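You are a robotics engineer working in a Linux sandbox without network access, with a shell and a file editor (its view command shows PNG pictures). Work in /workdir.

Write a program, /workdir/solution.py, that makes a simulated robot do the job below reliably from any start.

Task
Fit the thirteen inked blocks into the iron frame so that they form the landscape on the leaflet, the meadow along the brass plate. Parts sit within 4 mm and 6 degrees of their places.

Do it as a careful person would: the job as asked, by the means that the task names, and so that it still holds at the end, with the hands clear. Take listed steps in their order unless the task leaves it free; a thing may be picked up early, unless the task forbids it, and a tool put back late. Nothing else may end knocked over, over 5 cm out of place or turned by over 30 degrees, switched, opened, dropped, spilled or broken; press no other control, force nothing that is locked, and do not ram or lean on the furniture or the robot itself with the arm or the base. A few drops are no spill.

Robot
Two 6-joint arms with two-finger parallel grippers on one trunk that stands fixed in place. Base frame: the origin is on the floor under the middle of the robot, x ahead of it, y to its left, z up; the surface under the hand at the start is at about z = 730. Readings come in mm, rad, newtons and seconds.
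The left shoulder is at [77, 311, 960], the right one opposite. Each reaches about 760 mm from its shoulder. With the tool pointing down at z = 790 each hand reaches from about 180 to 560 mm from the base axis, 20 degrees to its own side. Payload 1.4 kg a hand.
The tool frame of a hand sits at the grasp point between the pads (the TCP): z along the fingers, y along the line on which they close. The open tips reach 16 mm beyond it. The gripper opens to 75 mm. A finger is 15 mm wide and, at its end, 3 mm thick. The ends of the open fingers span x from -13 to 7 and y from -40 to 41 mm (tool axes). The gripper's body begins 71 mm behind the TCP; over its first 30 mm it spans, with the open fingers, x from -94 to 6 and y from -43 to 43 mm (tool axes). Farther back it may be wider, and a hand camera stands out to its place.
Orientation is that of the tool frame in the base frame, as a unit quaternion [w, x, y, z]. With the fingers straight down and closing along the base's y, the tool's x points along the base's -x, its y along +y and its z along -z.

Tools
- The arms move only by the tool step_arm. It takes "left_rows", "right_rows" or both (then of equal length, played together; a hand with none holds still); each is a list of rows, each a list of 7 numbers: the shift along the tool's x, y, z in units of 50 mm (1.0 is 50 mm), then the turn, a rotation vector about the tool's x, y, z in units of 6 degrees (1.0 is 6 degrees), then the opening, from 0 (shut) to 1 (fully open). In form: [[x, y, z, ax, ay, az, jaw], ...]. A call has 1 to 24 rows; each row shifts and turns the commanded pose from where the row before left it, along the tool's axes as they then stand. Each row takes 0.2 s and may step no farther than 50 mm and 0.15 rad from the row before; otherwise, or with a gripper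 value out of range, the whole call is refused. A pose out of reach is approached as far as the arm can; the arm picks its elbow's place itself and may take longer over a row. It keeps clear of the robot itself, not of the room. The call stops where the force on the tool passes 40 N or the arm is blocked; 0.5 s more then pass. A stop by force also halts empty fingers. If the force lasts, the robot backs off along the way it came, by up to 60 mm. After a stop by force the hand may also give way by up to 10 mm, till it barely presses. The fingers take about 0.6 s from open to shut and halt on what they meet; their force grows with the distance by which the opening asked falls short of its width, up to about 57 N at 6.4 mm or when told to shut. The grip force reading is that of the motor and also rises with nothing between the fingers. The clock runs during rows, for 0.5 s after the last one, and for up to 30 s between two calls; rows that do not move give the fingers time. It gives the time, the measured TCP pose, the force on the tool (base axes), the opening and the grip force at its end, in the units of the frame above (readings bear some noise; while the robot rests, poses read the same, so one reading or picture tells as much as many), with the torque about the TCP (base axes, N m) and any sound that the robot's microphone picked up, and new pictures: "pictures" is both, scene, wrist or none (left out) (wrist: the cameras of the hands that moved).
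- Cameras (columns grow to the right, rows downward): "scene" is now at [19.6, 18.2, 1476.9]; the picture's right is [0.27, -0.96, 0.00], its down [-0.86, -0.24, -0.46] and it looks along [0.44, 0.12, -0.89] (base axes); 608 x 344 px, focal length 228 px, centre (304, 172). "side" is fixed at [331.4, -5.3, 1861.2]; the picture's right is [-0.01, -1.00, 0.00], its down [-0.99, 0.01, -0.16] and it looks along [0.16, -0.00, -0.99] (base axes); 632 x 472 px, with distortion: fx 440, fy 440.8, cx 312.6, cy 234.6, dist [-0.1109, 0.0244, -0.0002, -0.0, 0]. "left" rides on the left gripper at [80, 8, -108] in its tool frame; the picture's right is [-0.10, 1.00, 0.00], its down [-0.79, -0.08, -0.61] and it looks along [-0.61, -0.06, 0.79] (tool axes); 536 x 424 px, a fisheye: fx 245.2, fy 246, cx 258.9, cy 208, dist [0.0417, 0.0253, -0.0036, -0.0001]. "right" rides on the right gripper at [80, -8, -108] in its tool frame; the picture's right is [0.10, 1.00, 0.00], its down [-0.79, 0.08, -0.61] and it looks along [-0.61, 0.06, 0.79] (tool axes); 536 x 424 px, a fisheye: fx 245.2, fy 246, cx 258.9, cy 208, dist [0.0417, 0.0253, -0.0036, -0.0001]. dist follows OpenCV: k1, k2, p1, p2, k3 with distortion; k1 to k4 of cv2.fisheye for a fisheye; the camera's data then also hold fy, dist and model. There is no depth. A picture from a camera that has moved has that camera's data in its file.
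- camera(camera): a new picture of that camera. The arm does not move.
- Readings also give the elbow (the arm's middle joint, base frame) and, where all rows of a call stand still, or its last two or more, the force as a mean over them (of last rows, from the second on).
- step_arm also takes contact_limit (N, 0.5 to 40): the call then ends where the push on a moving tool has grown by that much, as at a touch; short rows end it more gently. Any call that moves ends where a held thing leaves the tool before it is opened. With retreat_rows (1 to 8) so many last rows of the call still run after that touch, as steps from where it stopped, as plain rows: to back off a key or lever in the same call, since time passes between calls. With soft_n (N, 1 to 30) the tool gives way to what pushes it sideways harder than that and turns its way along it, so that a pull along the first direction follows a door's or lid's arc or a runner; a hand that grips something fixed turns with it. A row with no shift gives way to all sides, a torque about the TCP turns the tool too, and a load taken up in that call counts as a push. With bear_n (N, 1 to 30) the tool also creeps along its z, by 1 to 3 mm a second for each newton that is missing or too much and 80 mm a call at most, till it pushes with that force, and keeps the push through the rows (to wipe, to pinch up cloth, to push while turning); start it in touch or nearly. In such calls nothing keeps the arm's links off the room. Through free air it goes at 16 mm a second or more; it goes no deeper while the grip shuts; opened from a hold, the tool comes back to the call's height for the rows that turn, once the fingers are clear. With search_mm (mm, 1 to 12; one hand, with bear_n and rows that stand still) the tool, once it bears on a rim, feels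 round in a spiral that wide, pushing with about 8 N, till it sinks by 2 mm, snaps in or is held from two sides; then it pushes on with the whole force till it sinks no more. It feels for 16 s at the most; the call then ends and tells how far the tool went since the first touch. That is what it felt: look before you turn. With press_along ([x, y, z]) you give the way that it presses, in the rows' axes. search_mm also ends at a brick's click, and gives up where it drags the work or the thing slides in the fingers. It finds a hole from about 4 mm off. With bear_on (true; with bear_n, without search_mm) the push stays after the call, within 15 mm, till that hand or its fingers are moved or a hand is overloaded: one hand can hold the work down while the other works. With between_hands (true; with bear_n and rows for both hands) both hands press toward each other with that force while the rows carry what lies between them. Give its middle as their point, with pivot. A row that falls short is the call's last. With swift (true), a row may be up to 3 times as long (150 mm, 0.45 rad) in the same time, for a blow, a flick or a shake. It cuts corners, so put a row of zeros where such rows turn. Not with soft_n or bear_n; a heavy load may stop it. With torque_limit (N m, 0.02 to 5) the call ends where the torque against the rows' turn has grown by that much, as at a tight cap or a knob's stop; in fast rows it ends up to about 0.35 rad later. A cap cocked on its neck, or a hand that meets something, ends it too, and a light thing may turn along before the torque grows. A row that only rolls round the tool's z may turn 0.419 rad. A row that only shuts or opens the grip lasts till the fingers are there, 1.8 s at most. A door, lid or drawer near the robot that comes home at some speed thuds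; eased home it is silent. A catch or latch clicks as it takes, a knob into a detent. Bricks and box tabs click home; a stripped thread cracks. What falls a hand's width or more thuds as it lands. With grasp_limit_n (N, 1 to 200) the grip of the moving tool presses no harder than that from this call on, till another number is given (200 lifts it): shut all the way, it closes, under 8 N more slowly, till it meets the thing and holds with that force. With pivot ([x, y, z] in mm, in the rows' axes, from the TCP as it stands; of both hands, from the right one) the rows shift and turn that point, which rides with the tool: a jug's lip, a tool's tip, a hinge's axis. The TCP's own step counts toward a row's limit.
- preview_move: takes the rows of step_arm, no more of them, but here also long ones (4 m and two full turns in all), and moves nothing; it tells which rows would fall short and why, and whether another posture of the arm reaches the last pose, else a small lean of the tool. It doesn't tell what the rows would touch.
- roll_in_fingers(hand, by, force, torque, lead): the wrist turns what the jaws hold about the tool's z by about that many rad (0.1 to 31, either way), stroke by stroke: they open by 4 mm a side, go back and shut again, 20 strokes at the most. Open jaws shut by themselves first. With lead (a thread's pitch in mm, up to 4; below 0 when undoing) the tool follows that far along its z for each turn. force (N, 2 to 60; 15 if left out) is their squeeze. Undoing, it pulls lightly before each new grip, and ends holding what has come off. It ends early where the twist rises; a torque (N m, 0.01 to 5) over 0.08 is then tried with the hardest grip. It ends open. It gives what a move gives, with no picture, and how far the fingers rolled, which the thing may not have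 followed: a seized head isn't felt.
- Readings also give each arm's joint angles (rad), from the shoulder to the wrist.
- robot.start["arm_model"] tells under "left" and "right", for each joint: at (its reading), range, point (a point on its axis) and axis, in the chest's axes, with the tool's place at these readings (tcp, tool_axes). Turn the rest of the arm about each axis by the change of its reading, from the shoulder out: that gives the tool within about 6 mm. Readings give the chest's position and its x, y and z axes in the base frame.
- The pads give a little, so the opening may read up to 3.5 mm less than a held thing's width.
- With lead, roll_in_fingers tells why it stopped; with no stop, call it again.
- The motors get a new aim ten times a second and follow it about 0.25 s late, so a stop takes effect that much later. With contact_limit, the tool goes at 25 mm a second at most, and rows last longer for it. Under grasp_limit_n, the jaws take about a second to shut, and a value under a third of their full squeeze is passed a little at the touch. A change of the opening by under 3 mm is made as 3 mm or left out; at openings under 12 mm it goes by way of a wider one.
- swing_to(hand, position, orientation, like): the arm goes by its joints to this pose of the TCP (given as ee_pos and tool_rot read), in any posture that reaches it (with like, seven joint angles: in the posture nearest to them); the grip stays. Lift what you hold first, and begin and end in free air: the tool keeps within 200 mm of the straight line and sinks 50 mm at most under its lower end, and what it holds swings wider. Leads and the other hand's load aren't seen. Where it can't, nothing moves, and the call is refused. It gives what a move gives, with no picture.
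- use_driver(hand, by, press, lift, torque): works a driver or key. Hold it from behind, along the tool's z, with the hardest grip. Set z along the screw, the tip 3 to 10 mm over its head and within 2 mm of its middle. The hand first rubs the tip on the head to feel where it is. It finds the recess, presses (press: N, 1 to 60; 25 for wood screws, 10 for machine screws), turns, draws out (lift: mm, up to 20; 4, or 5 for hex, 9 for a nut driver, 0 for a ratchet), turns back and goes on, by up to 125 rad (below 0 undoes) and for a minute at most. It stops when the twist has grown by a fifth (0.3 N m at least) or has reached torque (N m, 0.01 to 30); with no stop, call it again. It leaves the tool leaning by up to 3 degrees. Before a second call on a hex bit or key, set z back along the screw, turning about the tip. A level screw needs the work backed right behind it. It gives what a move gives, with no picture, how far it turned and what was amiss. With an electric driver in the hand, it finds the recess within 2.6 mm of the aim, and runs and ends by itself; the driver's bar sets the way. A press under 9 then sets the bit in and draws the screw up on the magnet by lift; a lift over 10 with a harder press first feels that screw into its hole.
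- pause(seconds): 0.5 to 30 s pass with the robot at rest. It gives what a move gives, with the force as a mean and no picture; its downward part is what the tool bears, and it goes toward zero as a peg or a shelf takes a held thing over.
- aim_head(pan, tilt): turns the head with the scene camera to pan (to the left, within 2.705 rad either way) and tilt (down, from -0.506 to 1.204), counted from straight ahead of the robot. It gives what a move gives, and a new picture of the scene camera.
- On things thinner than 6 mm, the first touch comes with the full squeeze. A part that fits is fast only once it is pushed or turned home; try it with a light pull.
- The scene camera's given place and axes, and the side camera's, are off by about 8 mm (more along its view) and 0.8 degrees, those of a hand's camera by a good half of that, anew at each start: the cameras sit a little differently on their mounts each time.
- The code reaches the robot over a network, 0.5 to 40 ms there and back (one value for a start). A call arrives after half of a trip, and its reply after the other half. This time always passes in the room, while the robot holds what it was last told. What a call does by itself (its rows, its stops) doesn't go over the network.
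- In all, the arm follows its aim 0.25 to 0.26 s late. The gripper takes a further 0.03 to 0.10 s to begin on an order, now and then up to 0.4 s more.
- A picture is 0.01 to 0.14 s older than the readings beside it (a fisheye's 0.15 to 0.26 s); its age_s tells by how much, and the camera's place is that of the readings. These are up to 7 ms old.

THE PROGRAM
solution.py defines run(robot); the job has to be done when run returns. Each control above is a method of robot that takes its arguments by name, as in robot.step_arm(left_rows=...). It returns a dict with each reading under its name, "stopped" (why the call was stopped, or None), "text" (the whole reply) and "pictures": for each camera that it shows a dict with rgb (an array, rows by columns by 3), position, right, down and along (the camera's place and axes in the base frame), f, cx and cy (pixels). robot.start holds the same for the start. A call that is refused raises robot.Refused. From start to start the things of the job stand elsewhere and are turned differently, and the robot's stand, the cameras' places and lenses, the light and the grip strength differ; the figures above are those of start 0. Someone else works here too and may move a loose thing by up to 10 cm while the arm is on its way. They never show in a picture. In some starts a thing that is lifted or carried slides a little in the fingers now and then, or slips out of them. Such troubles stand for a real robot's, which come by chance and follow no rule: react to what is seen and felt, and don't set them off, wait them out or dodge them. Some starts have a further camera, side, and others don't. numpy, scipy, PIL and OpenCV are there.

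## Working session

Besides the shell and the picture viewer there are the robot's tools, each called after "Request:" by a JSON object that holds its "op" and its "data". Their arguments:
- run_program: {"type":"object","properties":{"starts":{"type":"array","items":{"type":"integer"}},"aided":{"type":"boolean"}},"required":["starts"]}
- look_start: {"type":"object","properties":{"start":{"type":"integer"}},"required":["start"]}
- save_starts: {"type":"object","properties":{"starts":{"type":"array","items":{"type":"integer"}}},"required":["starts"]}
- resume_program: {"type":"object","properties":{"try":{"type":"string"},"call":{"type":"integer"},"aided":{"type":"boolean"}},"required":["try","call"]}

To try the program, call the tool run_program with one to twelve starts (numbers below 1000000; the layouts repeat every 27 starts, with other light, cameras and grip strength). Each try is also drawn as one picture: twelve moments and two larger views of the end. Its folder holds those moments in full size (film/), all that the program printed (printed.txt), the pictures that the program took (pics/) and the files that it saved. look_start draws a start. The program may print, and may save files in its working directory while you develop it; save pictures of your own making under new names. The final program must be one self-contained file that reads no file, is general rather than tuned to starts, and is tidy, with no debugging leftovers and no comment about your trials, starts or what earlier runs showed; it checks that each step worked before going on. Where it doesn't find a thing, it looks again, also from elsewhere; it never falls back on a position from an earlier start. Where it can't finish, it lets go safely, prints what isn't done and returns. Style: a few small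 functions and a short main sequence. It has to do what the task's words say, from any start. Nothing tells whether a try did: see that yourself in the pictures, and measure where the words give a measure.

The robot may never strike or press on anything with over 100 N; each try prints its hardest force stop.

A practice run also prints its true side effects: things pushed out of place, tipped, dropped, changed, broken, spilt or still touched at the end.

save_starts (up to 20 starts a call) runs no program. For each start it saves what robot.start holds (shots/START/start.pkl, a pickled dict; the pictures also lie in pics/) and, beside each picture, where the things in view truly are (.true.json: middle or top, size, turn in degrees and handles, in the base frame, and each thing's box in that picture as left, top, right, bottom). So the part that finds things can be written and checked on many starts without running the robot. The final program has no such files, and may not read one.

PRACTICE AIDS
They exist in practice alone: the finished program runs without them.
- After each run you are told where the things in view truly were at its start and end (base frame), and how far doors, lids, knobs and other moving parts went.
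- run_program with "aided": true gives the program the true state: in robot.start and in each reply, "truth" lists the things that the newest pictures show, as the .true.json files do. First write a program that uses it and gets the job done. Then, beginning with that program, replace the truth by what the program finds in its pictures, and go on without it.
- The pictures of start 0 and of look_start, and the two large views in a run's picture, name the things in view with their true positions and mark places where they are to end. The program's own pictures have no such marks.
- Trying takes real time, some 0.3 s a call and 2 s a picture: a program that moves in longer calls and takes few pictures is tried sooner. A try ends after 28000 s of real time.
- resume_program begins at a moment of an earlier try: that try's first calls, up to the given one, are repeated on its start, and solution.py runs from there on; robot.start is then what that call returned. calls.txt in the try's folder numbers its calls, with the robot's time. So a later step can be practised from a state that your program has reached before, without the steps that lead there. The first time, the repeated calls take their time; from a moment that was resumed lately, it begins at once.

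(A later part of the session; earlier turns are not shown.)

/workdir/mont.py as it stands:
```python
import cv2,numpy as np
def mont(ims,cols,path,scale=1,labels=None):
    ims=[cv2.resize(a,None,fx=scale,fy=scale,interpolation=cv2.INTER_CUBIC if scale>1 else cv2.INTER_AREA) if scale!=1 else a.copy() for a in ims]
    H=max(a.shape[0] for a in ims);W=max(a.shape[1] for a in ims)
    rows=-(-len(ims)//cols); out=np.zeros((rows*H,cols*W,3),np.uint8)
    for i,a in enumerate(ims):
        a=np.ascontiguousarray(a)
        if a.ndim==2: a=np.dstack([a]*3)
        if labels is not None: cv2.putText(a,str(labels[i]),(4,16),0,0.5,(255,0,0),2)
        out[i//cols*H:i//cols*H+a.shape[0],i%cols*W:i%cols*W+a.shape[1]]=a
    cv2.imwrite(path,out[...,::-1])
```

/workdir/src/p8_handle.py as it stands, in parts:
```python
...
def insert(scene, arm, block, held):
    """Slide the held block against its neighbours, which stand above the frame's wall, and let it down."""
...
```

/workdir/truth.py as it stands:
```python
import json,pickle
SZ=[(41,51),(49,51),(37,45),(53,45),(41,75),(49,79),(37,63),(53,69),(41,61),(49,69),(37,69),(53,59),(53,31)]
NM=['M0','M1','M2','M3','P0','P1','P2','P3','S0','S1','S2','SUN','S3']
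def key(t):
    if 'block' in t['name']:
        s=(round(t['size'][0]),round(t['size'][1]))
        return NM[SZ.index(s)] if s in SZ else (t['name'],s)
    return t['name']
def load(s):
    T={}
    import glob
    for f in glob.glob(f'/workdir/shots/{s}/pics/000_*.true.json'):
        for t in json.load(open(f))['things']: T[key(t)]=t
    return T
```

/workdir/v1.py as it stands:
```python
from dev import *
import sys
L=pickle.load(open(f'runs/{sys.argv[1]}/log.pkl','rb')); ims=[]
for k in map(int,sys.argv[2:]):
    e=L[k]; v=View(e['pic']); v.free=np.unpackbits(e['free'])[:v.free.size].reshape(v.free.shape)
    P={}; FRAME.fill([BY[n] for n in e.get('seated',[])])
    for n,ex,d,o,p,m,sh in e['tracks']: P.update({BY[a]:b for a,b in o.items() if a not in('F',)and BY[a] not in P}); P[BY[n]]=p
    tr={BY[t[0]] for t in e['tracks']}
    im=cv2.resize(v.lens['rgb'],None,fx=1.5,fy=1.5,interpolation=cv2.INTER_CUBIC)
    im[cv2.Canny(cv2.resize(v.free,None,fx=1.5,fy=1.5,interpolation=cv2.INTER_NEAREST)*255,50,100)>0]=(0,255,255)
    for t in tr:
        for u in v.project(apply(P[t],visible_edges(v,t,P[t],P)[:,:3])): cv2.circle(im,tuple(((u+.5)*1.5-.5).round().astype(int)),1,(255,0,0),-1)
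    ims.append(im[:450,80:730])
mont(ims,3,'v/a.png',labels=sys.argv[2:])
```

Request:
{"op": "run_program", "data": {"starts": [7,38,45,46,0,22], "aided": true}}

```text
start 7: the program ran to its end; ended at 777 s after 594 calls; force stops 0; side effects: none; picture: runs/015_start7/film.png
truly, at the start (base frame, mm): iron frame middle [522.0, 50.0, 746.0], turned -90.0 degrees; meadow block middle [472.0, -294.0, 749.0], turned -6.0 degrees; mountain block middle [337.0, -139.0, 741.0], turned 98.0 degrees; sky block middle [670.0, 100.0, 749.0], turned -99.0 degrees; meadow block middle [576.0, -175.0, 749.0], turned 93.0 degrees; mountain block middle [472.0, 218.0, 749.0], turned -92.0 degrees; sky block middle [674.0, -295.0, 749.0], turned -48.0 degrees; meadow block middle [462.0, -164.0, 749.0], turned -78.0 degrees; mountain block middle [578.0, 394.0, 749.0], turned -95.0 degrees; sky block middle [578.0, -294.0, 749.0], turned -89.0 degrees; meadow block middle [472.0, 394.0, 749.0], turned -178.0 degrees; mountain block middle [578.0, 306.0, 749.0], turned -95.0 degrees; sun block middle [472.0, 306.0, 749.0], turned -85.0 degrees; sky block middle [701.0, -69.0, 749.0], turned 164.0 degrees; yellow t-shirt middle [581.0, 547.0, 763.0], its own corners (two of the hem, then the upper outer ends) [[628.0, 530.0, 731.0], [563.0, 535.0, 731.0], [496.0, 530.0, 731.0], [645.0, 585.0, 731.0]], the middle of its top edge [538.0, 544.0, 770.0], 18% lying open
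truly, at the end (base frame, mm): iron frame middle [522.0, 49.0, 746.0], turned -90.0 degrees; meadow block middle [472.0, 118.0, 754.0], turned -90.0 degrees; mountain block middle [523.0, 119.0, 754.0], turned -90.0 degrees; sky block middle [566.0, 119.0, 754.0], turned -88.0 degrees; meadow block middle [472.0, 73.0, 754.0], turned -90.0 degrees; mountain block middle [522.0, 74.0, 754.0], turned -90.0 degrees; sky block middle [559.0, 73.0, 754.0], turned -90.0 degrees; meadow block middle [469.0, 29.0, 754.0], turned -90.0 degrees; mountain block middle [514.0, 29.0, 754.0], turned -90.0 degrees; sky block middle [561.0, 29.0, 754.0], turned -90.0 degrees; meadow block middle [469.0, -16.0, 754.0], turned -90.0 degrees; mountain block middle [511.0, -16.0, 754.0], turned -90.0 degrees; sun block middle [541.0, -16.0, 754.0], turned -90.0 degrees; sky block middle [579.0, -16.0, 754.0], turned -90.0 degrees; yellow t-shirt middle [581.0, 547.0, 763.0], its own corners (two of the hem, then the upper outer ends) [[628.0, 530.0, 731.0], [563.0, 535.0, 731.0], [496.0, 530.0, 731.0], [645.0, 585.0, 731.0]], the middle of its top edge [538.0, 544.0, 770.0], 18% lying open
All thirteen blocks lie in the frame.
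real 907 156

start 38: the program ran to its end; ended at 922 s after 666 calls; force stops 0; side effects: none; picture: runs/015_start38/film.png
truly, at the start (base frame, mm): iron frame middle [472.0, 100.0, 746.0], turned -90.0 degrees; meadow block middle [371.0, -284.0, 748.0], turned -33.0 degrees; mountain block middle [422.0, -68.0, 749.0], turned -94.0 degrees; sky block middle [650.0, 182.0, 749.0], turned 34.0 degrees; meadow block middle [648.0, -266.0, 749.0], turned 79.0 degrees; mountain block middle [254.0, 214.0, 741.0], turned 118.0 degrees; sky block middle [546.0, -158.0, 749.0], turned 133.0 degrees; meadow block middle [426.0, -197.0, 749.0], turned 51.0 degrees; mountain block middle [639.0, 377.0, 749.0], turned -74.0 degrees; sky block middle [565.0, -268.0, 749.0], turned -178.0 degrees; meadow block middle [204.0, 359.0, 741.0], turned -62.0 degrees; mountain block middle [528.0, 356.0, 749.0], turned -95.0 degrees; sun block middle [422.0, 356.0, 749.0], turned -85.0 degrees; sky block middle [654.0, 26.0, 749.0], turned -72.0 degrees; gray project board middle [540.0, 100.0, 734.0], turned -90.0 degrees
truly, at the end (base frame, mm): iron frame middle [472.0, 99.0, 746.0], turned -90.0 degrees; meadow block middle [422.0, 169.0, 754.0], turned -90.0 degrees; mountain block middle [474.0, 168.0, 754.0], turned -90.0 degrees; sky block middle [515.0, 168.0, 754.0], turned -90.0 degrees; meadow block middle [422.0, 123.0, 754.0], turned -90.0 degrees; mountain block middle [471.0, 123.0, 754.0], turned -90.0 degrees; sky block middle [511.0, 123.0, 754.0], turned -90.0 degrees; meadow block middle [419.0, 79.0, 754.0], turned -90.0 degrees; mountain block middle [464.0, 79.0, 754.0], turned -90.0 degrees; sky block middle [510.0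, 79.0, 754.0], turned -90.0 degrees; meadow block middle [419.0, 34.0, 754.0], turned -90.0 degrees; mountain block middle [461.0, 34.0, 754.0], turned -90.0 degrees; sun block middle [491.0, 34.0, 754.0], turned -90.0 degrees; sky block middle [529.0, 34.0, 754.0], turned -90.0 degrees; yellow t-shirt middle [531.0, 597.0, 763.0], its own corners (two of the hem, then the upper outer ends) [[578.0, 581.0, 731.0], [513.0, 585.0, 731.0], [446.0, 580.0, 731.0], [595.0, 636.0, 731.0]], the middle of its top edge [487.0, 594.0, 770.0], 18% lying open
Trying again: the frame is not where it was.
Trying again: the left arm stopped: stopped in row 5 (left hand): the held thing left the tool; the commanded pose is now the measured one.
All thirteen blocks lie in the frame.
real 1053 178

start 45: the program ran to its end; ended at 668 s after 468 calls; force stops 0; side effects: none; picture: runs/015_start45/film.png
truly, at the start (base frame, mm): iron frame middle [425.0, 106.0, 746.0], turned 170.0 degrees; meadow block middle [494.0, -250.0, 749.0], turned -39.0 degrees; mountain block middle [298.0, -62.0, 741.0], turned 77.0 degrees; sky block middle [528.0, 268.0, 749.0], turned -92.0 degrees; meadow block middle [528.0, -156.0, 749.0], turned 6.0 degrees; mountain block middle [232.0, 231.0, 741.0], turned 136.0 degrees; sky block middle [713.0, -204.0, 747.0], turned -167.0 degrees; meadow block middle [422.0, -156.0, 749.0], turned -4.0 degrees; mountain block middle [539.0, 461.0, 749.0], turned -80.0 degrees; sky block middle [602.0, -262.0, 749.0], turned 110.0 degrees; meadow block middle [265.0, 388.0, 741.0], turned 171.0 degrees; mountain block middle [528.0, 356.0, 749.0], turned -95.0 degrees; sun block middle [422.0, 356.0, 749.0], turned -85.0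 degrees; sky block middle [649.0, -6.0, 749.0], turned 130.0 degrees; gray project board middle [540.0, 100.0, 734.0], turned -90.0 degrees; yellow t-shirt middle [531.0, 597.0, 763.0], its own corners (two of the hem, then the upper outer ends) [[578.0, 580.0, 731.0], [513.0, 585.0, 731.0], [446.0, 580.0, 731.0], [595.0, 635.0, 731.0]], the middle of its top edge [488.0, 594.0, 770.0], 18% lying open
truly, at the end (base frame, mm): iron frame middle [425.0, 106.0, 746.0], turned 170.0 degrees; meadow block middle [502.0, 143.0, 754.0], turned 170.0 degrees; mountain block middle [493.0, 92.0, 754.0], turned 170.0 degrees; sky block middle [528.0, 268.0, 749.0], turned -92.0 degrees; meadow block middle [457.0, 151.0, 754.0], turned 170.0 degrees; mountain block middle [448.0, 103.0, 754.0], turned 170.0 degrees; sky block middle [714.0, -204.0, 747.0], turned -168.0 degrees; meadow block middle [414.0, 161.0, 754.0], turned 170.0 degrees; mountain block middle [406.0, 118.0, 754.0], turned 170.0 degrees; sky block middle [399.0, 72.0, 754.0], turned 170.0 degrees; meadow block middle [369.0, 169.0, 754.0], turned 170.0 degrees; mountain block middle [362.0, 128.0, 754.0], turned 170.0 degrees; sun block middle [357.0, 98.0, 754.0], turned 170.0 degrees; sky block middle [351.0, 61.0, 754.0], turned 170.0 degrees; yellow t-shirt middle [531.0, 597.0, 763.0], its own corners (two of the hem, then the upper outer ends) [[578.0, 580.0, 731.0], [513.0, 585.0, 731.0], [446.0, 580.0, 731.0], [595.0, 635.0, 731.0]], the middle of its top edge [488.0, 594.0, 770.0], 18% lying open
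Trying again: the meadow block 1 does not lie flat in its place.
Trying again: the sky block 2 is out of reach.
Trying again: the sky block 2 is out of reach.
Trying again: the sky block 2 is out of reach.
Trying again: the sky block 2 is out of reach.
Trying again: the sky block 2 is out of reach.
Trying again: the sky block 2 is out of reach.
Trying again: the sky block 2 is out of reach.
Trying again: the sky block 2 is out of reach.
Trying again: the sky block 2 is out of reach.
Trying again: the sky block 2 is out of reach.
Trying again: the sky block 2 is out of reach.
Trying again: the sky block 2 is out of reach.
Trying again: the sky block 2 is out of reach.
Trying again: the sky block 2 is out of reach.
Stopping: too many setbacks.
Not fitted: sky block 2, sky block 1.
real 800 122

start 46: the program ran to its end; ended at 980 s after 680 calls; force stops 1, the hardest at 42 N; side effects: lino sky is still touched; picture: runs/015_start46/film.png
truly, at the start (base frame, mm): iron frame middle [522.0, 50.0, 746.0], turned -90.0 degrees; meadow block middle [299.0, -207.0, 741.0], turned -99.0 degrees; mountain block middle [472.0, -118.0, 749.0], turned -94.0 degrees; sky block middle [697.0, 268.0, 749.0], turned 86.0 degrees; meadow block middle [645.0, -191.0, 749.0], turned 92.0 degrees; mountain block middle [349.0, 181.0, 741.0], turned -2.0 degrees; sky block middle [724.0, -278.0, 749.0], turned -117.0 degrees; meadow block middle [478.0, -242.0, 749.0], turned -39.0 degrees; mountain block middle [681.0, 357.0, 749.0], turned 80.0 degrees; sky block middle [579.0, -338.0, 747.0], turned -72.0 degrees; meadow block middle [427.0, 404.0, 749.0], turned -136.0 degrees; mountain block middle [578.0, 306.0, 749.0], turned -95.0 degrees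; sun block middle [472.0, 306.0, 749.0], turned -85.0 degrees; sky block middle [578.0, -118.0, 749.0], turned 178.0 degrees; gray project board middle [590.0, 50.0, 734.0], turned -90.0 degrees
truly, at the end (base frame, mm): iron frame middle [522.0, 49.0, 746.0], turned -90.0 degrees; meadow block middle [472.0, 118.0, 754.0], turned -90.0 degrees; mountain block middle [524.0, 118.0, 754.0], turned -90.0 degrees; sky block middle [697.0, 268.0, 749.0], turned 86.0 degrees; meadow block middle [472.0, 73.0, 754.0], turned -90.0 degrees; mountain block middle [522.0, 73.0, 754.0], turned -90.0 degrees; sky block middle [724.0, -278.0, 749.0], turned -117.0 degrees; meadow block middle [469.0, 29.0, 754.0], turned -90.0 degrees; mountain block middle [514.0, 30.0, 754.0], turned -90.0 degrees; sky block middle [579.0, -340.0, 747.0], turned -73.0 degrees; meadow block middle [469.0, -16.0, 754.0], turned -90.0 degrees; mountain block middle [511.0, -16.0, 754.0], turned -90.0 degrees; sun block middle [541.0, -16.0, 754.0], turned -90.0 degrees; sky block middle [269.0, -405.0, 816.0], turned -107.0 degrees; yellow t-shirt middle [581.0, 547.0, 763.0], its own corners (two of the hem, then the upper outer ends) [[628.0, 530.0, 731.0], [563.0, 535.0, 731.0], [496.0, 530.0, 731.0], [645.0, 585.0, 731.0]], the middle of its top edge [538.0, 544.0, 770.0], 18% lying open
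Trying again: the meadow block 4 is not where it was.
Trying again: the right arm stopped: stopped in row 7 (right hand): the force on the tool passed its limit at 42 N (the readings are from after the stop); the commanded pose is now the measured one.
Trying again: the mountain block 3 does not lie flat in its place.
Trying again: the frame is not where it was.
Trying again: the frame is nowhere to be seen.
Trying again: the frame is nowhere to be seen.
Trying again: the frame is nowhere to be seen.
Trying again: the frame is nowhere to be seen.
Trying again: the frame is nowhere to be seen.
Trying again: the frame is nowhere to be seen.
Trying again: the frame is nowhere to be seen.
Trying again: the frame is nowhere to be seen.
Trying again: the frame is nowhere to be seen.
Trying again: the frame is nowhere to be seen.
Trying again: the frame is nowhere to be seen.
Trying again: the frame is nowhere to be seen.
Stopping: the frame is nowhere to be seen.
Not fitted: sky block 4, sky block 3, sky block 2, sky block 1.
real 1102 180

start 0: the program ran to its end; ended at 940 s after 624 calls; force stops 0; side effects: lino sky is still touched; picture: runs/015_start0/film.png
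truly, at the start (base frame, mm): iron frame middle [460.0, 50.0, 746.0], turned -11.0 degrees; meadow block middle [471.0, -322.0, 749.0], turned -137.0 degrees; mountain block middle [472.0, -118.0, 749.0], turned -94.0 degrees; sky block middle [682.0, 136.0, 749.0], turned -34.0 degrees; meadow block middle [615.0, -167.0, 749.0], turned 31.0 degrees; mountain block middle [472.0, 218.0, 749.0], turned -92.0 degrees; sky block middle [697.0, -278.0, 749.0], turned 27.0 degrees; meadow block middle [524.0, -218.0, 749.0], turned 179.0 degrees; mountain block middle [578.0, 394.0, 749.0], turned -95.0 degrees; sky block middle [563.0, -331.0, 749.0], turned 50.0 degrees; meadow block middle [472.0, 394.0, 749.0], turned -178.0 degrees; mountain block middle [653.0, 311.0, 749.0], turned 36.0 degrees; sun block middle [472.0, 306.0, 749.0], turned -85.0 degrees; sky block middle [659.0, -48.0, 749.0], turned -31.0 degrees; yellow t-shirt middle [581.0, 547.0, 763.0], its own corners (two of the hem, then the upper outer ends) [[628.0, 530.0, 731.0], [563.0, 535.0, 731.0], [496.0, 530.0, 731.0], [645.0, 585.0, 731.0]], the middle of its top edge [538.0, 544.0, 770.0], 18% lying open
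truly, at the end (base frame, mm): iron frame middle [460.0, 49.0, 746.0], turned -11.0 degrees; meadow block middle [383.0, 13.0, 754.0], turned -11.0 degrees; mountain block middle [393.0, 64.0, 754.0], turned -11.0 degrees; sky block middle [682.0, 136.0, 749.0], turned -34.0 degrees; meadow block middle [428.0, 5.0, 754.0], turned -11.0 degrees; mountain block middle [437.0, 54.0, 754.0], turned -11.0 degrees; sky block middle [697.0, -278.0, 749.0], turned 27.0 degrees; meadow block middle [470.0, -6.0, 754.0], turned -11.0 degrees; mountain block middle [478.0, 38.0, 754.0], turned -11.0 degrees; sky block middle [286.0, 416.0, 810.0], turned 106.0 degrees; meadow block middle [515.0, -15.0, 754.0], turned -11.0 degrees; mountain block middle [522.0, 26.0, 754.0], turned -11.0 degrees; sun block middle [528.0, 56.0, 754.0], turned -11.0 degrees; sky block middle [534.0, 93.0, 754.0], turned -11.0 degrees; yellow t-shirt middle [581.0, 547.0, 763.0], its own corners (two of the hem, then the upper outer ends) [[628.0, 530.0, 731.0], [563.0, 535.0, 731.0], [496.0, 530.0, 731.0], [645.0, 585.0, 731.0]], the middle of its top edge [538.0, 544.0, 770.0], 18% lying open
Trying again: the meadow block 4 does not lie flat in its place.
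Trying again: the mountain block 3 has moved.
Trying again: the sky block 4 does not go in.
Trying again: the frame is not where it was.
Trying again: the frame is nowhere to be seen.
Trying again: the frame is nowhere to be seen.
Trying again: the frame is nowhere to be seen.
Trying again: the frame is nowhere to be seen.
Trying again: the frame is nowhere to be seen.
Trying again: the frame is nowhere to be seen.
Trying again: the frame is nowhere to be seen.
Trying again: the frame is nowhere to be seen.
Trying again: the frame is nowhere to be seen.
Trying again: the frame is nowhere to be seen.
Trying again: the frame is nowhere to be seen.
Trying again: the frame is nowhere to be seen.
Stopping: the frame is nowhere to be seen.
Not fitted: sky block 3, sky block 2, sky block 1.
real 1097 176

start 22: the program ran to its end; ended at 350 s after 207 calls; force stops 0; side effects: none; picture: runs/015_start22/film.png
truly, at the start (base frame, mm): iron frame middle [405.0, 51.0, 746.0], turned 169.0 degrees; meadow block middle [202.0, -220.0, 741.0], turned -160.0 degrees; mountain block middle [382.0, -139.0, 749.0], turned -64.0 degrees; sky block middle [651.0, 91.0, 749.0], turned 145.0 degrees; meadow block middle [528.0, -206.0, 749.0], turned 6.0 degrees; mountain block middle [422.0, 218.0, 749.0], turned -92.0 degrees; sky block middle [707.0, -245.0, 749.0], turned 69.0 degrees; meadow block middle [418.0, -293.0, 749.0], turned 26.0 degrees; mountain block middle [542.0, 414.0, 749.0], turned 1.0 degrees; sky block middle [512.0, -309.0, 749.0], turned 137.0 degrees; meadow block middle [415.0, 381.0, 749.0], turned 26.0 degrees; mountain block middle [528.0, 306.0, 749.0], turned -95.0 degrees; sun block middle [217.0, 191.0, 741.0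], turned -38.0 degrees; sky block middle [594.0, -10.0, 749.0], turned -79.0 degrees; gray project board middle [540.0, 50.0, 734.0], turned -90.0 degrees
truly, at the end (base frame, mm): iron frame middle [405.0, 51.0, 746.0], turned 169.0 degrees; meadow block middle [202.0, -220.0, 741.0], turned -160.0 degrees; mountain block middle [382.0, -139.0, 749.0], turned -64.0 degrees; sky block middle [651.0, 91.0, 749.0], turned 145.0 degrees; meadow block middle [437.0, 95.0, 754.0], turned 169.0 degrees; mountain block middle [422.0, 218.0, 749.0], turned -92.0 degrees; sky block middle [707.0, -245.0, 749.0], turned 69.0 degrees; meadow block middle [396.0, 106.0, 754.0], turned 169.0 degrees; mountain block middle [542.0, 414.0, 749.0], turned 1.0 degrees; sky block middle [512.0, -309.0, 749.0], turned 137.0 degrees; meadow block middle [351.0, 115.0, 754.0], turned 169.0 degrees; mountain block middle [528.0, 306.0, 749.0], turned -95.0 degrees; sun block middle [217.0, 191.0, 741.0], turned -38.0 degrees; sky block middle [594.0, -10.0, 749.0], turned -79.0 degrees; yellow t-shirt middle [531.0, 547.0, 763.0], its own corners (two of the hem, then the upper outer ends) [[578.0, 530.0, 731.0], [513.0, 535.0, 731.0], [446.0, 530.0, 731.0], [595.0, 585.0, 731.0]], the middle of its top edge [488.0, 544.0, 770.0], 18% lying open
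Trying again: the right arm stopped: out of reach.
Trying again: the right arm stopped: out of reach.
Trying again: the right arm stopped: out of reach.
Trying again: the right arm stopped: out of reach.
Trying again: the right arm stopped: out of reach.
Trying again: the right arm stopped: out of reach.
Trying again: the right arm stopped: out of reach.
Trying again: the right arm stopped: out of reach.
Trying again: the right arm stopped: out of reach.
Trying again: the right arm stopped: out of reach.
Trying again: the right arm stopped: out of reach.
Trying again: the right arm stopped: out of reach.
Trying again: the right arm stopped: out of reach.
Trying again: the right arm stopped: out of reach.
Stopping: too many setbacks.
Not fitted: meadow block 1, mountain block 4, mountain block 3, mountain block 2, mountain block 1, sun block 4, sky block 4, sky block 3, sky block 2, sky block 1.
real 334 43
```

```bash
cd /workdir; f(){ echo "=== $1"; cut -c1-190 runs/015_start$1/notes.txt; }; f 22 | awk '/DONE M1/{f=1} f' | head -14; echo; f 45 | awk '/DONE S2/{f=1} f' | head -8; echo; f 46 | grep -B9 -A3 'force on' | head -30; echo;  f 46 | grep -m1 -B12 -A14 'frame is not'; echo; f 0 | grep -m1 -B22 'does not go'; echo;  f 0 | grep -m1 -B8 -A8 'frame is not'; echo; f 38 | grep -m1 -B6 -A5 'frame is not'
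```

```text
DONE M1 0 [ 0.2  0.3  0.3  0.  -0. ] 46
REPLY ["right hand out of reach, approached as far as the arm can: row 16 (row 16: the arm would meet the robot's body; short by 8.0 mm and 0.07 rad)"]
SETBACK the right arm stopped: out of reach
REPLY ["right hand out of reach, approached as far as the arm can: row 16 (row 16: the arm would meet the robot's body; short by 8.0 mm and 0.07 rad)"]
SETBACK the right arm stopped: out of reach
REPLY ["right hand out of reach, approached as far as the arm can: row 16 (row 16: the arm would meet the robot's body; short by 8.0 mm and 0.07 rad)"]
SETBACK the right arm stopped: out of reach
REPLY ["right hand out of reach, approached as far as the arm can: row 15 (row 15: the arm would meet the robot's body; short by 3.0 mm and 0.035 rad)"]
SETBACK the right arm stopped: out of reach
REPLY ["right hand out of reach, approached as far as the arm can: row 16 (row 16: the arm would meet the robot's body; short by 8.0 mm and 0.07 rad)"]
SETBACK the right arm stopped: out of reach
REPLY ["right hand out of reach, approached as far as the arm can: row 16 (row 16: the arm would meet the robot's body; short by 8.0 mm and 0.07 rad)"]
SETBACK the right arm stopped: out of reach
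REPLY ["right hand out of reach, approached as far as the arm can: row 16 (row 16: the arm would meet the robot's body; short by 8.0 mm and 0.07 rad)"]

DONE S2 0 [-0.5 -0.2  0.3  0.   0. ] 47
SETBACK the sky block 2 is out of reach
SETBACK the sky block 2 is out of reach
SETBACK the sky block 2 is out of reach
SETBACK the sky block 2 is out of reach
SETBACK the sky block 2 is out of reach
SETBACK the sky block 2 is out of reach
SETBACK the sky block 2 is out of reach

after [-1.  -0.1  0.1  0.7 -0.7  0. ] 0.98 0.64
DONE M2 0 [-0.2  0.6  0.3  0.   0. ] 45
plan meadow block 2 right False 25.00 [ 643.3 -213.7  750.5]
down [ -1.2   7.3 -14.1] 19.33
down [ -4.6  18.9 -16.3] 21.43
down [ -0.9  -7.2 -16.3] 21.71
down [ -0.8  13.7 -16.5] 21.66
picked -0.80
aside [295. -70. 752.]
REPLY ['stops so far: 1, the hardest at 42 N', 'stopped in row 7 (right hand): the force on the tool passed its limit at 42 N (the readings are from after the stop); the commanded pose is no
SETBACK the right arm stopped: stopped in row 7 (right hand): the force on the tool passed its limit at 42 N (the readings are from after the stop); the commanded pose is now the measured on
aside [ 295.    0.  752.]
plan meadow block 2 left True -0.00 [267.5  -6.5 756.4]
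down [ 0.8 -1.6 -1.2] 6.55

down [ 2.3  3.6 -9.1] 14.47
down [ 0.6  1.1 -3.2] 8.47
down [ 2.   1.8 -6.3] 11.61
down [-2.6 -0.9  7. ] -1.62
picked -1.20
aside [ 455.6 -122.9  763.5]
plan sky block 4 right True 30.00 [ 454.6 -128.2  759.1]
    track 139 S3 0.94 1.00 [ 1.9  0.9  0.6  0.3 -0.4 -0.1]
down [-1.8  0.4 -1.1] 6.44
picked -1.20
    track 140 S3 0.97 0.65 [-1.9 -0.9 -1.7 -1.2  0.3 -0.6]
    track 140 F 0.25 0.48 [-0.5  1.8  0.7 -0.   0.6 -0.9] TRUE [-20.7  -7.6  39.3   2.    2. ]
SETBACK the frame is not where it was
    track 141 F 0.36 0.97 [-7.6  6.6  6.2  0.8  0.7 -1.3] TRUE [ 389.  -308.7   63.3   29.   -17. ]
    track 142 F 0.36 0.92 [-10.9  -0.5  -1.3   2.3   0.5  -0.8] TRUE [ 389.  -308.7   63.3   29.   -17. ]
    track 143 F 0.33 0.95 [-15.4  -1.   -6.5   0.6  -0.4  -0.7] TRUE [ 389.  -308.7   63.3   29.   -17. ]
SETBACK the frame is nowhere to be seen
    track 144 F 0.40 0.97 [-8.2 14.2  8.9  3.7  0.2 -0.5] TRUE [ 389.  -309.7   63.3   29.   -17. ]
    track 145 F 0.38 0.90 [-6.7 11.9 10.8  3.4 -1.8  0.1] TRUE [ 389.  -309.7   63.3   29.   -17. ]
    track 146 F 0.40 0.91 [-2.7  9.7  7.9  1.8 -1.4 -0.5] TRUE [ 389.  -309.7   63.3   29.   -17. ]
SETBACK the frame is nowhere to be seen
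    track 147 F 0.37 0.96 [-8.4 20.9  8.9 -0.6  0.9 -1. ] TRUE [ 389.  -309.7   63.3   29.   -17. ]
    track 148 F 0.37 0.91 [-13.   -3.    2.7   1.6   1.1  -1.1] TRUE [ 389.  -309.7   63.3   29.   -17. ]
    track 149 F 0.35 0.95 [-3.   2.2  0.3  2.9 -1.7 -0.6] TRUE [ 389.  -309.7   63.3   29.   -17. ]
SETBACK the frame is nowhere to be seen
    track 150 F 0.35 0.98 [-7.8  5.8  6.1  0.7  0.7 -1.1] TRUE [ 389.  -309.7   63.3   29.   -17. ]
    track 151 F 0.36 0.91 [-4.8 -2.9 -8.8 -0.6 -0.7 -0.3] TRUE [ 389.  -309.7   63.3   29.   -17. ]

down [-0.1  1.3 -0.2] 5.54
picked -1.00
    track 110 S3 0.95 0.61 [-0.4  0.3  0.6  0.8 -0.1  0.3]
    track 110 F 0.77 0.50 [ 4.5  5.8 -1.7  0.7  0.7 -0.2] TRUE [-8.8  2.3 45.3  1.   0. ]
    track 111 S3 0.94 0.61 [-0.1  0.   0.  -0.   0.   0.1]
    track 111 F 0.80 0.48 [ 1.2 -0.3 -0.2 -0.   0.2 -0.1] TRUE [-3.5  6.4 31.3  0.   0. ]
near [-4.6  6.9 32.2  0.  -0.5 -0. ] 6.21
mid [-2.9  6.3 18.5 -0.1 -0.8 -0. ]
early [-4.2 -1.9 16.6  0.8  0.3  0.5]
low [-5.4 -2.7  1.7  0.7 -0.  -0.1]
    track 112 S3 0.97 0.63 [ 0.5  0.1  0.1 -0.2  0.1 -0.2]
    track 112 F 0.75 0.36 [ 4.6 -0.1 -1.6  0.1 -0.3  0. ] TRUE [-0.4  0.9  1.3  2.   0. ]
seen [ 5.2  2.2  5.2  1.   0.7  0.2]
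    track 113 S3 0.95 0.61 [-0.4 -0.3 -0.3  0.1  0.   0. ]
    track 113 F 0.86 0.50 [-0.1  2.6  0.9  0.3  0.3  0. ] TRUE [-3.1  4.4 27.3  0.   0. ]
near [-2.9  3.8 28.1 -0.1 -0.4  0.3] 6.00
mid [-6.   6.3 16.1  0.   0.1 -0.3]
early [-4.9 -2.9 17.4  0.6  0.1  0.5]
low [-5.7 -3.   1.1  0.9  0.1 -0.2]
    track 114 S3 0.97 0.63 [ 0.6  0.2  0.3 -2.  -0.2 -0.2]
    track 114 F 0.75 0.37 [ 4.2 -0.6 -1.2  0.3 -0.5 -0. ] TRUE [-0.4  0.9  0.3  1.   0. ]
seen [ 4.6  1.6  3.7 -0.6  0.6 -0. ]
SETBACK the sky block 4 does not go in

plan sky block 3 left True -0.00 [ 285.6 -145.6  762.3]
down [ 0.6  2.2 -2.4] 7.78
down [ 0.4  2.3 -0.6] 5.91
picked -1.00
    track 135 S2 0.87 0.58 [ 0.1 -0.1 -0.5 -0.7  0.2 -0.4]
    track 135 F 0.77 0.50 [-2.3  0.8  0.6  0.2  0.3 -0.2] TRUE [-3.1  4.9 38.3  0.   0. ]
    track 136 S2 0.91 0.58 [-0.1 -0.1 -0.2 -0.2  0.2 -0. ]
    track 136 F 0.49 0.46 [ 2.1 -2.1  2.  -0.2  1.1 -0.1] TRUE [-3.3  5.8 32.3  0.   0. ]
SETBACK the frame is not where it was
    track 137 F 0.43 0.98 [  3.8   0.1 -21.5   0.4  -0.6   0.8] TRUE [-264.5  281.8   57.3    1.   117. ]
    track 138 F 0.45 0.92 [18.2  0.4 -2.8  0.8 -2.7  0.6] TRUE [-264.5  281.8   57.3    1.   117. ]
    track 139 F 0.37 0.92 [13.6 -3.3 -2.6  1.2 -3.  -0.1] TRUE [-264.5  281.8   57.3    1.   117. ]
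SETBACK the frame is nowhere to be seen
    track 140 F 0.43 0.98 [  3.   -2.  -19.4   0.2  -0.8   0.5] TRUE [-264.5  281.8   57.3    1.   117. ]
    track 141 F 0.41 0.96 [ 15.7  -2.  -12.    3.4  -0.5  -0.3] TRUE [-264.5  281.8   57.3    1.   117. ]
    track 142 F 0.37 0.92 [13.7 -2.6 -1.8  1.3 -4.8  0.2] TRUE [-264.5  281.8   57.3    1.   117. ]
SETBACK the frame is nowhere to be seen

down [-0.4 -0.8  0.8] 4.45
picked -1.30
    track 105 SUN 0.96 0.71 [-0.1  0.5  0.8 -0.4 -0.2  0. ]
    track 105 F 0.51 0.62 [ 3.   1.2  0.8  0.  -0.5 -0.2] TRUE [-10.7  -4.2  40.3   1.    1. ]
    track 106 SUN 0.98 0.73 [-0.  -0.2  0.2  0.3  0.3  0.1]
    track 106 F 0.48 0.61 [ 2.3  0.6  1.7  0.6  0.1 -0.4] TRUE [-6.6 -0.2 33.3  1.   0. ]
SETBACK the frame is not where it was
    track 107 F 0.61 1.00 [-12.2  16.9  -2.7   0.7  -0.4  -1.3] TRUE [-382.6 -238.5   58.3    4.    18. ]
    track 108 F 0.39 0.93 [-2.   0.4 -4.5  0.7  0.1 -0.1] TRUE [-383.6 -238.5   58.3    4.    18. ]
    track 109 F 0.42 0.98 [-2.3  7.2  0.7  0.7  0.6 -0.6] TRUE [-383.6 -238.5   58.3    4.    18. ]
aside [ 414.3  351.8  759.9]
plan sun block 4 left True 10.00 [ 406.8  348.6  760.9]
```

```bash
cd /workdir; sed -i "s/ims.append(im\[:450,80:730\])/ims.append(im[:480,60:740])/" v1.py; python v1.py 015_start0 112 136 137; cp v/a.png v/b.png;  python v1.py 015_start46 140 141 143; python - <<'EOF'
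import cv2,numpy as np
a=cv2.imread('/workdir/v/b.png');b=cv2.imread('/workdir/v/a.png');cv2.imwrite('/workdir/v/a.png',np.vstack([a,b]))
EOF
```

```text
(no output)
```

View /workdir/v/a.png

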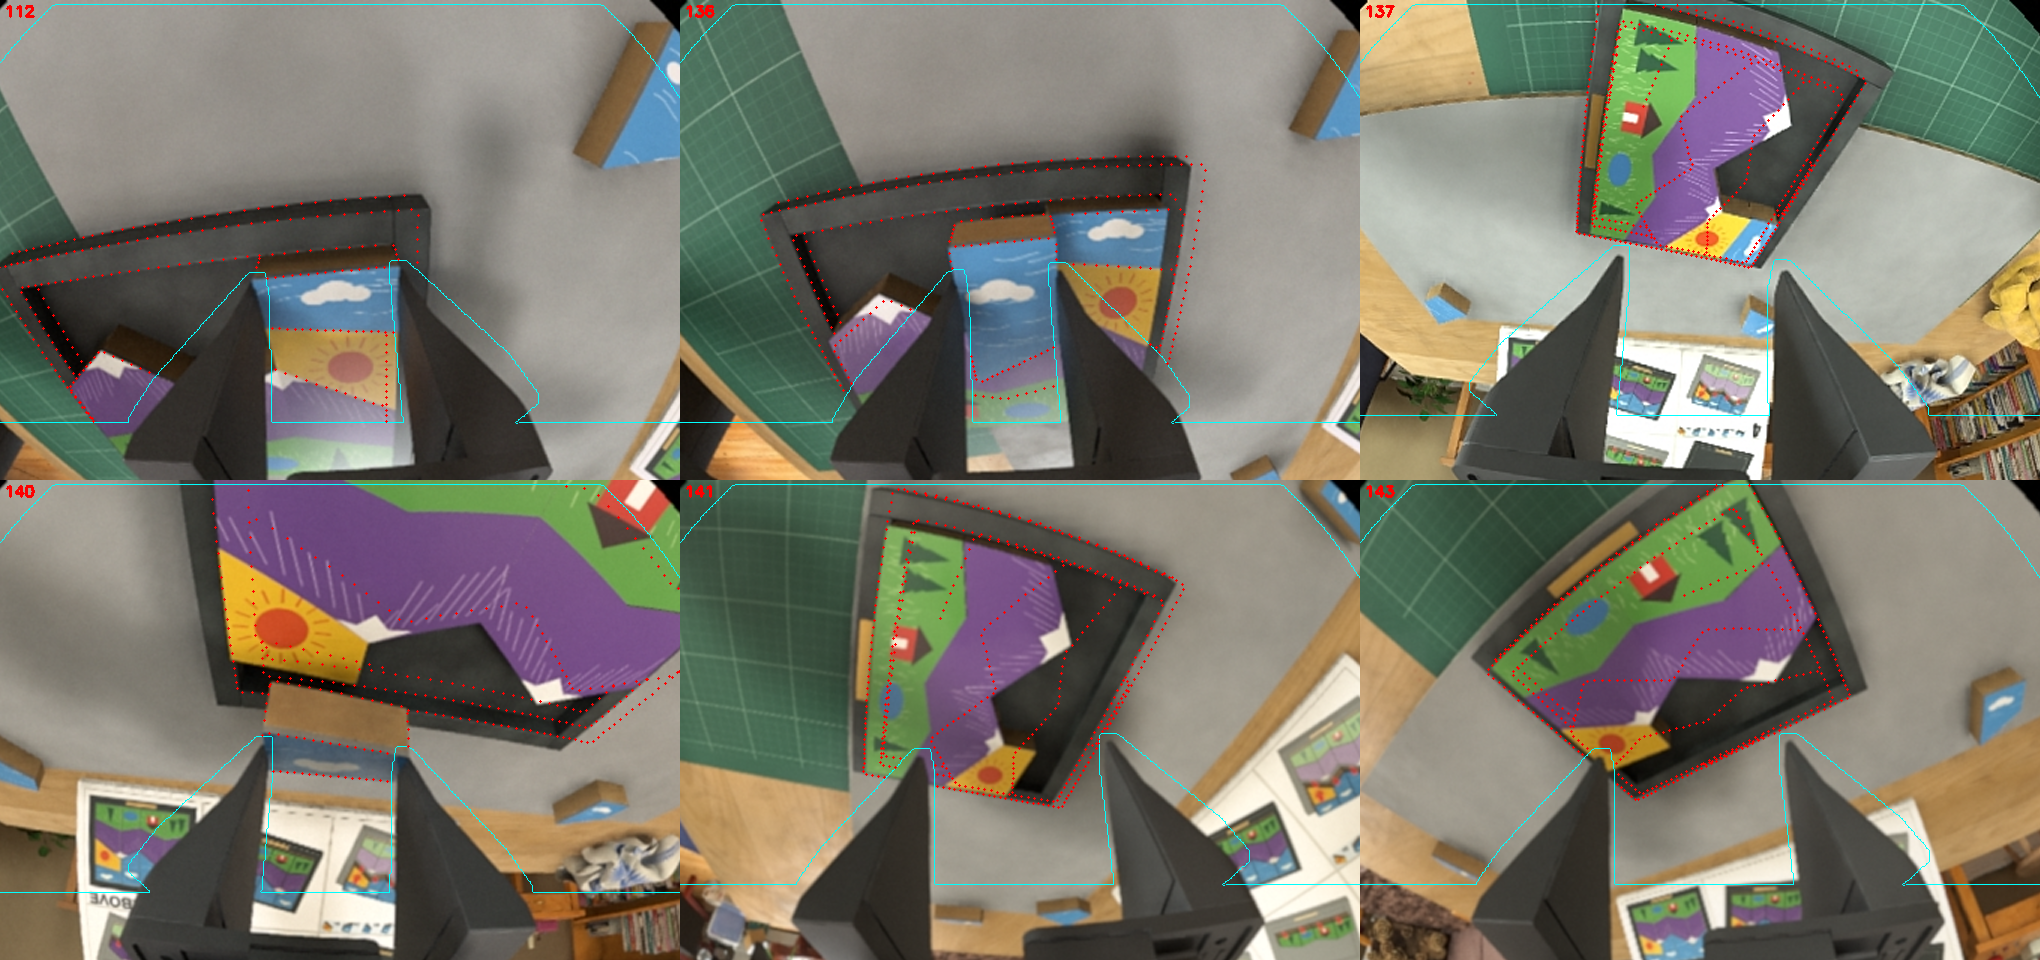

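```bash
cd /workdir; cut -c1-150 runs/015_start46/notes.txt | head -48 | tail -42;  grep -c . runs/015_start46/calls.txt; grep 'down' runs/015_start46/notes.txt | tail -n +7 | head -40 | tr '\n' ';'; python - <<'EOF'
import sys; sys.path.insert(0,'/workdir')
from dev import *
L=pickle.load(open('runs/015_start46/log.pkl','rb'))
for i,e in list(enumerate(L))[19:48]: print(i,e['side'],e['joints'],np.round(e['pic']['position']))
EOF
```

```text
missing [] 95
DRAG meadow block 4 right True 35.00 [ 652.1 -214.5  749.1] [-94.3 -74.3   0. ]
SETBACK the meadow block 4 is not where it was
plan meadow block 4 left True 10.00 [ 415.7  398.9  758.8]
down [-1.  -0.5 -0.9] 6.23
picked -1.20
    track 35 M3 0.98 0.61 [-0.5 -1.5 -0.2 -0.6  0.4 -0.2]
    track 35 F 0.94 0.76 [ 2.5 -2.1 -0.1 -0.3  0.2  0.4] TRUE [-8.7  0.6 44.3  0.  -1. ]
    track 36 M3 0.97 0.61 [-0.   0.  -0.1 -0.  -0.3 -0.1]
    track 36 F 0.94 0.74 [-2.1  1.4  1.3  0.   0.  -0.1] TRUE [-5.6  3.6 28.3  0.   0. ]
near [-5.5  2.9 28.6 -0.5  0.  -0. ] 6.03
mid [-6.   5.  14.6 -0.3  0.4  0.1]
early [-6.   5.  14.6 -0.3  0.4  0.1]
low [-4.6  9.1  4.2  0.3 -0.3 -0.1]
    track 37 M3 0.97 0.59 [-0.1  0.4 -0.4  0.6 -0.2  0.3]
    track 37 F 0.93 0.62 [ 0.5 -1.6 -1.3 -0.2 -0.2 -0.2] TRUE [ 0.4 -0.4  3.3  2.   0. ]
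seen [ 0.1 -0.5  3.4  1.3  0.7  0.2]
    track 38 F 0.95 0.85 [-1.   2.4  3.3  0.3  0.   0.1] TRUE [ 0.4  0.6  0.3  0.   0. ]
    track 38 M3 0.97 1.00 [-0.2 -0.8  1.6  0.9 -1.2 -0.3]
after [-0.2 -0.8  1.6  0.9 -1.2 -0.3] 0.97 2.28
DONE M3 1 [ 0.4  0.6  0.3  0.   0. ] 59
plan meadow block 3 right True 15.00 [ 463.1 -250.5  760.6]
down [-1.1 -0.4 -2. ] 7.30
down [ 2.2  1.1  2.5] 2.88
down [-0.4 -0.8 -0.3] 5.58
picked -1.40
    track 44 M2 0.94 0.52 [-0.5 -2.4  0.3 -0.3 -0.1 -0.2]
    track 44 F 0.91 0.82 [-4.5 -0.6 -2.8  0.6 -0.8 -0.9] TRUE [-5.2  7.6 48.3  2.   1. ]
    track 45 M2 0.96 0.52 [ 0.1 -0.1  0.  -0.1 -0.4 -0.3]
    track 45 F 0.91 0.79 [-1.4 -1.7 -1.3  0.1 -0.3  0.1] TRUE [-4.2  8.6 32.3  1.   0. ]
near [-4.2  7.8 32.8 -0.3 -0.1 -0.5] 5.94
mid [-6.2  4.7 15.5 -0.2 -0.1  0.1]
early [  0.7   5.   16.1   0.1   1.3   0.3]
low [-0.   6.7  6.2  0.3  1.3  0.4]
    track 46 M2 0.96 0.52 [-0.1  0.  -0.1  0.4 -0.1 -0.1]
    track 46 F 0.93 0.71 [-2.3 -1.  -1.3 -0.1 -0.1  0. ] TRUE [-0.2 -0.4  7.3  3.   0. ]
seen [ 0.1 -1.1  6.8  1.8  1.6 -0.6]
    track 47 F 0.92 0.78 [-0.1 -0.7  2.6  0.1 -0.2  0.1] TRUE [-0.2  0.6  0.3  0.   0. ]
    track 47 M2 0.98 1.00 [-1.  -0.1  0.1  0.7 -0.7  0. ]
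after [-1.  -0.1  0.1  0.7 -0.7  0. ] 0.98 0.64
DONE M2 0 [-0.2  0.6  0.3  0.   0. ] 45
plan meadow block 2 right False 25.00 [ 643.3 -213.7  750.5]
680
down [ -0.9  -7.2 -16.3] 21.71;down [ -0.8  13.7 -16.5] 21.66;down [ 0.8 -1.6 -1.2] 6.55;down [-1.2  1.4  1.4] 3.91;down [-0.4  1.2  1.1] 4.17;down [-0.9  0.  -1.3] 6.76;down [ 3.  -4.4  5. ] 0.32;down [ 0.8  0.9 -3.6] 8.89;down [ 1.3 -1.2  2. ] 3.34;down [ 0.7 -1.   0.7] 4.58;down [ 1.2  1.1 -2. ] 7.30;down [-0.   1.   0.3] 5.01;down [ 1.7 -0.7  0.3] 5.05;down [-0.7 -0.4  0.8] 4.50;down [ 2.6  1.2  1. ] 4.32;down [-2.4 -1.   0.7] 4.60;down [ 2.3  3.6 -9.1] 14.47;down [ 0.6  1.1 -3.2] 8.47;down [ 2.   1.8 -6.3] 11.61;down [-2.6 -0.9  7. ] -1.62;down [-1.8  0.4 -1.1] 6.44;19 right [ 0.23  0.83  1.    0.77  1.56 -0.05] [ 482. -216.  958.]
20 right [ 0.45  1.09  0.67  1.29  1.56 -0.04] [ 422. -141.  953.]
21 right [ 0.37  0.81  1.06  0.85  1.58 -0.04] [ 442. -167.  958.]
22 left [ 0.41  0.76  1.09  1.02  1.35 -0.79] [ 474.  206.  974.]
23 left [ 0.52  1.19  0.35  1.47  1.7   0.69] [ 398.   31.  973.]
24 left [ 0.51  0.99  0.74  1.21  1.59 -0.02] [ 412.  116.  973.]
25 right [ 0.77  0.9   0.78  1.12  1.82  0.73] [ 331.   44.  983.]
26 right [ 0.54  0.85  0.9   1.04  1.33 -0.83] [ 488. -138.  977.]
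27 right [ 0.67  0.7   1.17  0.84  1.57 -0.04] [370. -72. 974.]
28 right [ 0.09  1.25  0.54  0.63  1.34  0.04] [ 574. -244.  868.]
29 right [ 0.16  1.06  0.59  0.98  1.58 -0.03] [ 513. -241.  955.]
30 right [ 0.01  0.95  0.74  0.96  1.24 -0.73] [ 544. -362.  964.]
31 left [-0.25  0.71  1.37  1.04  1.6  -0.01] [ 362.  387.  960.]
32 left [-0.24  0.55  1.76  0.75  1.44 -1.08] [ 365.  483.  917.]
33 left [-0.26  0.59  1.83  0.63  1.43 -1.1 ] [ 360.  489.  885.]
34 left [-0.27  0.64  1.83  0.58  1.43 -1.1 ] [ 362.  491.  866.]
35 left [ 0.65  1.08  0.79  1.11  1.68  0.6 ] [362.  -0. 915.]
36 left [ 0.65  1.12  0.77  1.09  1.69  0.63] [363.  -7. 899.]
37 left [ 0.68  1.14  0.85  1.    1.71  0.65] [357. -15. 872.]
38 left [ 0.67  1.1   0.75  1.13  1.72  0.64] [357. -14. 912.]
39 right [ 0.14  0.56  1.75  0.58  1.42 -0.76] [ 404. -333.  902.]
40 right [ 0.15  0.64  1.76  0.5   1.41 -0.77] [ 410. -331.  870.]
41 right [ 0.14  0.66  1.78  0.43  1.42 -0.77] [ 411. -332.  855.]
42 right [ 0.14  0.67  1.77  0.43  1.42 -0.77] [ 413. -333.  857.]
43 right [ 0.14  0.67  1.77  0.44  1.42 -0.77] [ 412. -333.  856.]
44 right [ 0.7   1.06  0.81  0.99  1.72  0.63] [ 361.   28.  907.]
45 right [ 0.71  1.08  0.84  0.94  1.74  0.66] [ 359.   33.  890.]
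46 right [ 0.71  0.99  1.13  0.71  1.74  0.66] [ 346.   24.  861.]
47 right [ 0.71  0.95  1.06  0.81  1.73  0.66] [ 346.   26.  897.]
```

```bash
cd /workdir; python - <<'EOF'
import sys; sys.path.insert(0,'/workdir')
from dev import *
np.set_printoptions(precision=3)
L=pickle.load(open('runs/015_start46/log.pkl','rb'))
for i,e in list(enumerate(L))[48:56]: print(i,e['side'],e['joints'],np.round(e['pic']['position']),np.round(e['pic']['along'],2))
EOF
python v1.py 015_start46 28 29 30 49 50 51
```

```text
48 right [ 0.177  1.253  0.449  0.906  1.652  0.121] [ 535. -214.  892.] [ 0.93  0.08 -0.37]
49 right [ 0.164  1.335  0.435  0.84   1.648  0.111] [ 542. -219.  855.] [ 0.93  0.08 -0.37]
50 right [ 0.165  1.373  0.482  0.795  1.648  0.11 ] [ 538. -220.  825.] [ 0.91  0.08 -0.41]
51 right [ 0.165  1.421  0.397  0.89   1.651  0.114] [ 530. -221.  825.] [ 0.89  0.07 -0.46]
52 right [ 0.167  1.453  0.358  0.803  1.661  0.118] [ 547. -216.  814.] [ 0.93  0.07 -0.37]
53 right [ 0.168  1.457  0.332  0.909  1.65   0.119] [ 533. -218.  822.] [ 0.89  0.07 -0.45]
54 right [ 0.76   0.26   2.266  0.267  1.281 -0.818] [ 299. -177.  874.] [-0.07  0.89 -0.45]
55 right [ 0.873  0.512  1.859  0.632  1.169 -1.438] [373. -68. 880.] [-0.61  0.63 -0.48]
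```

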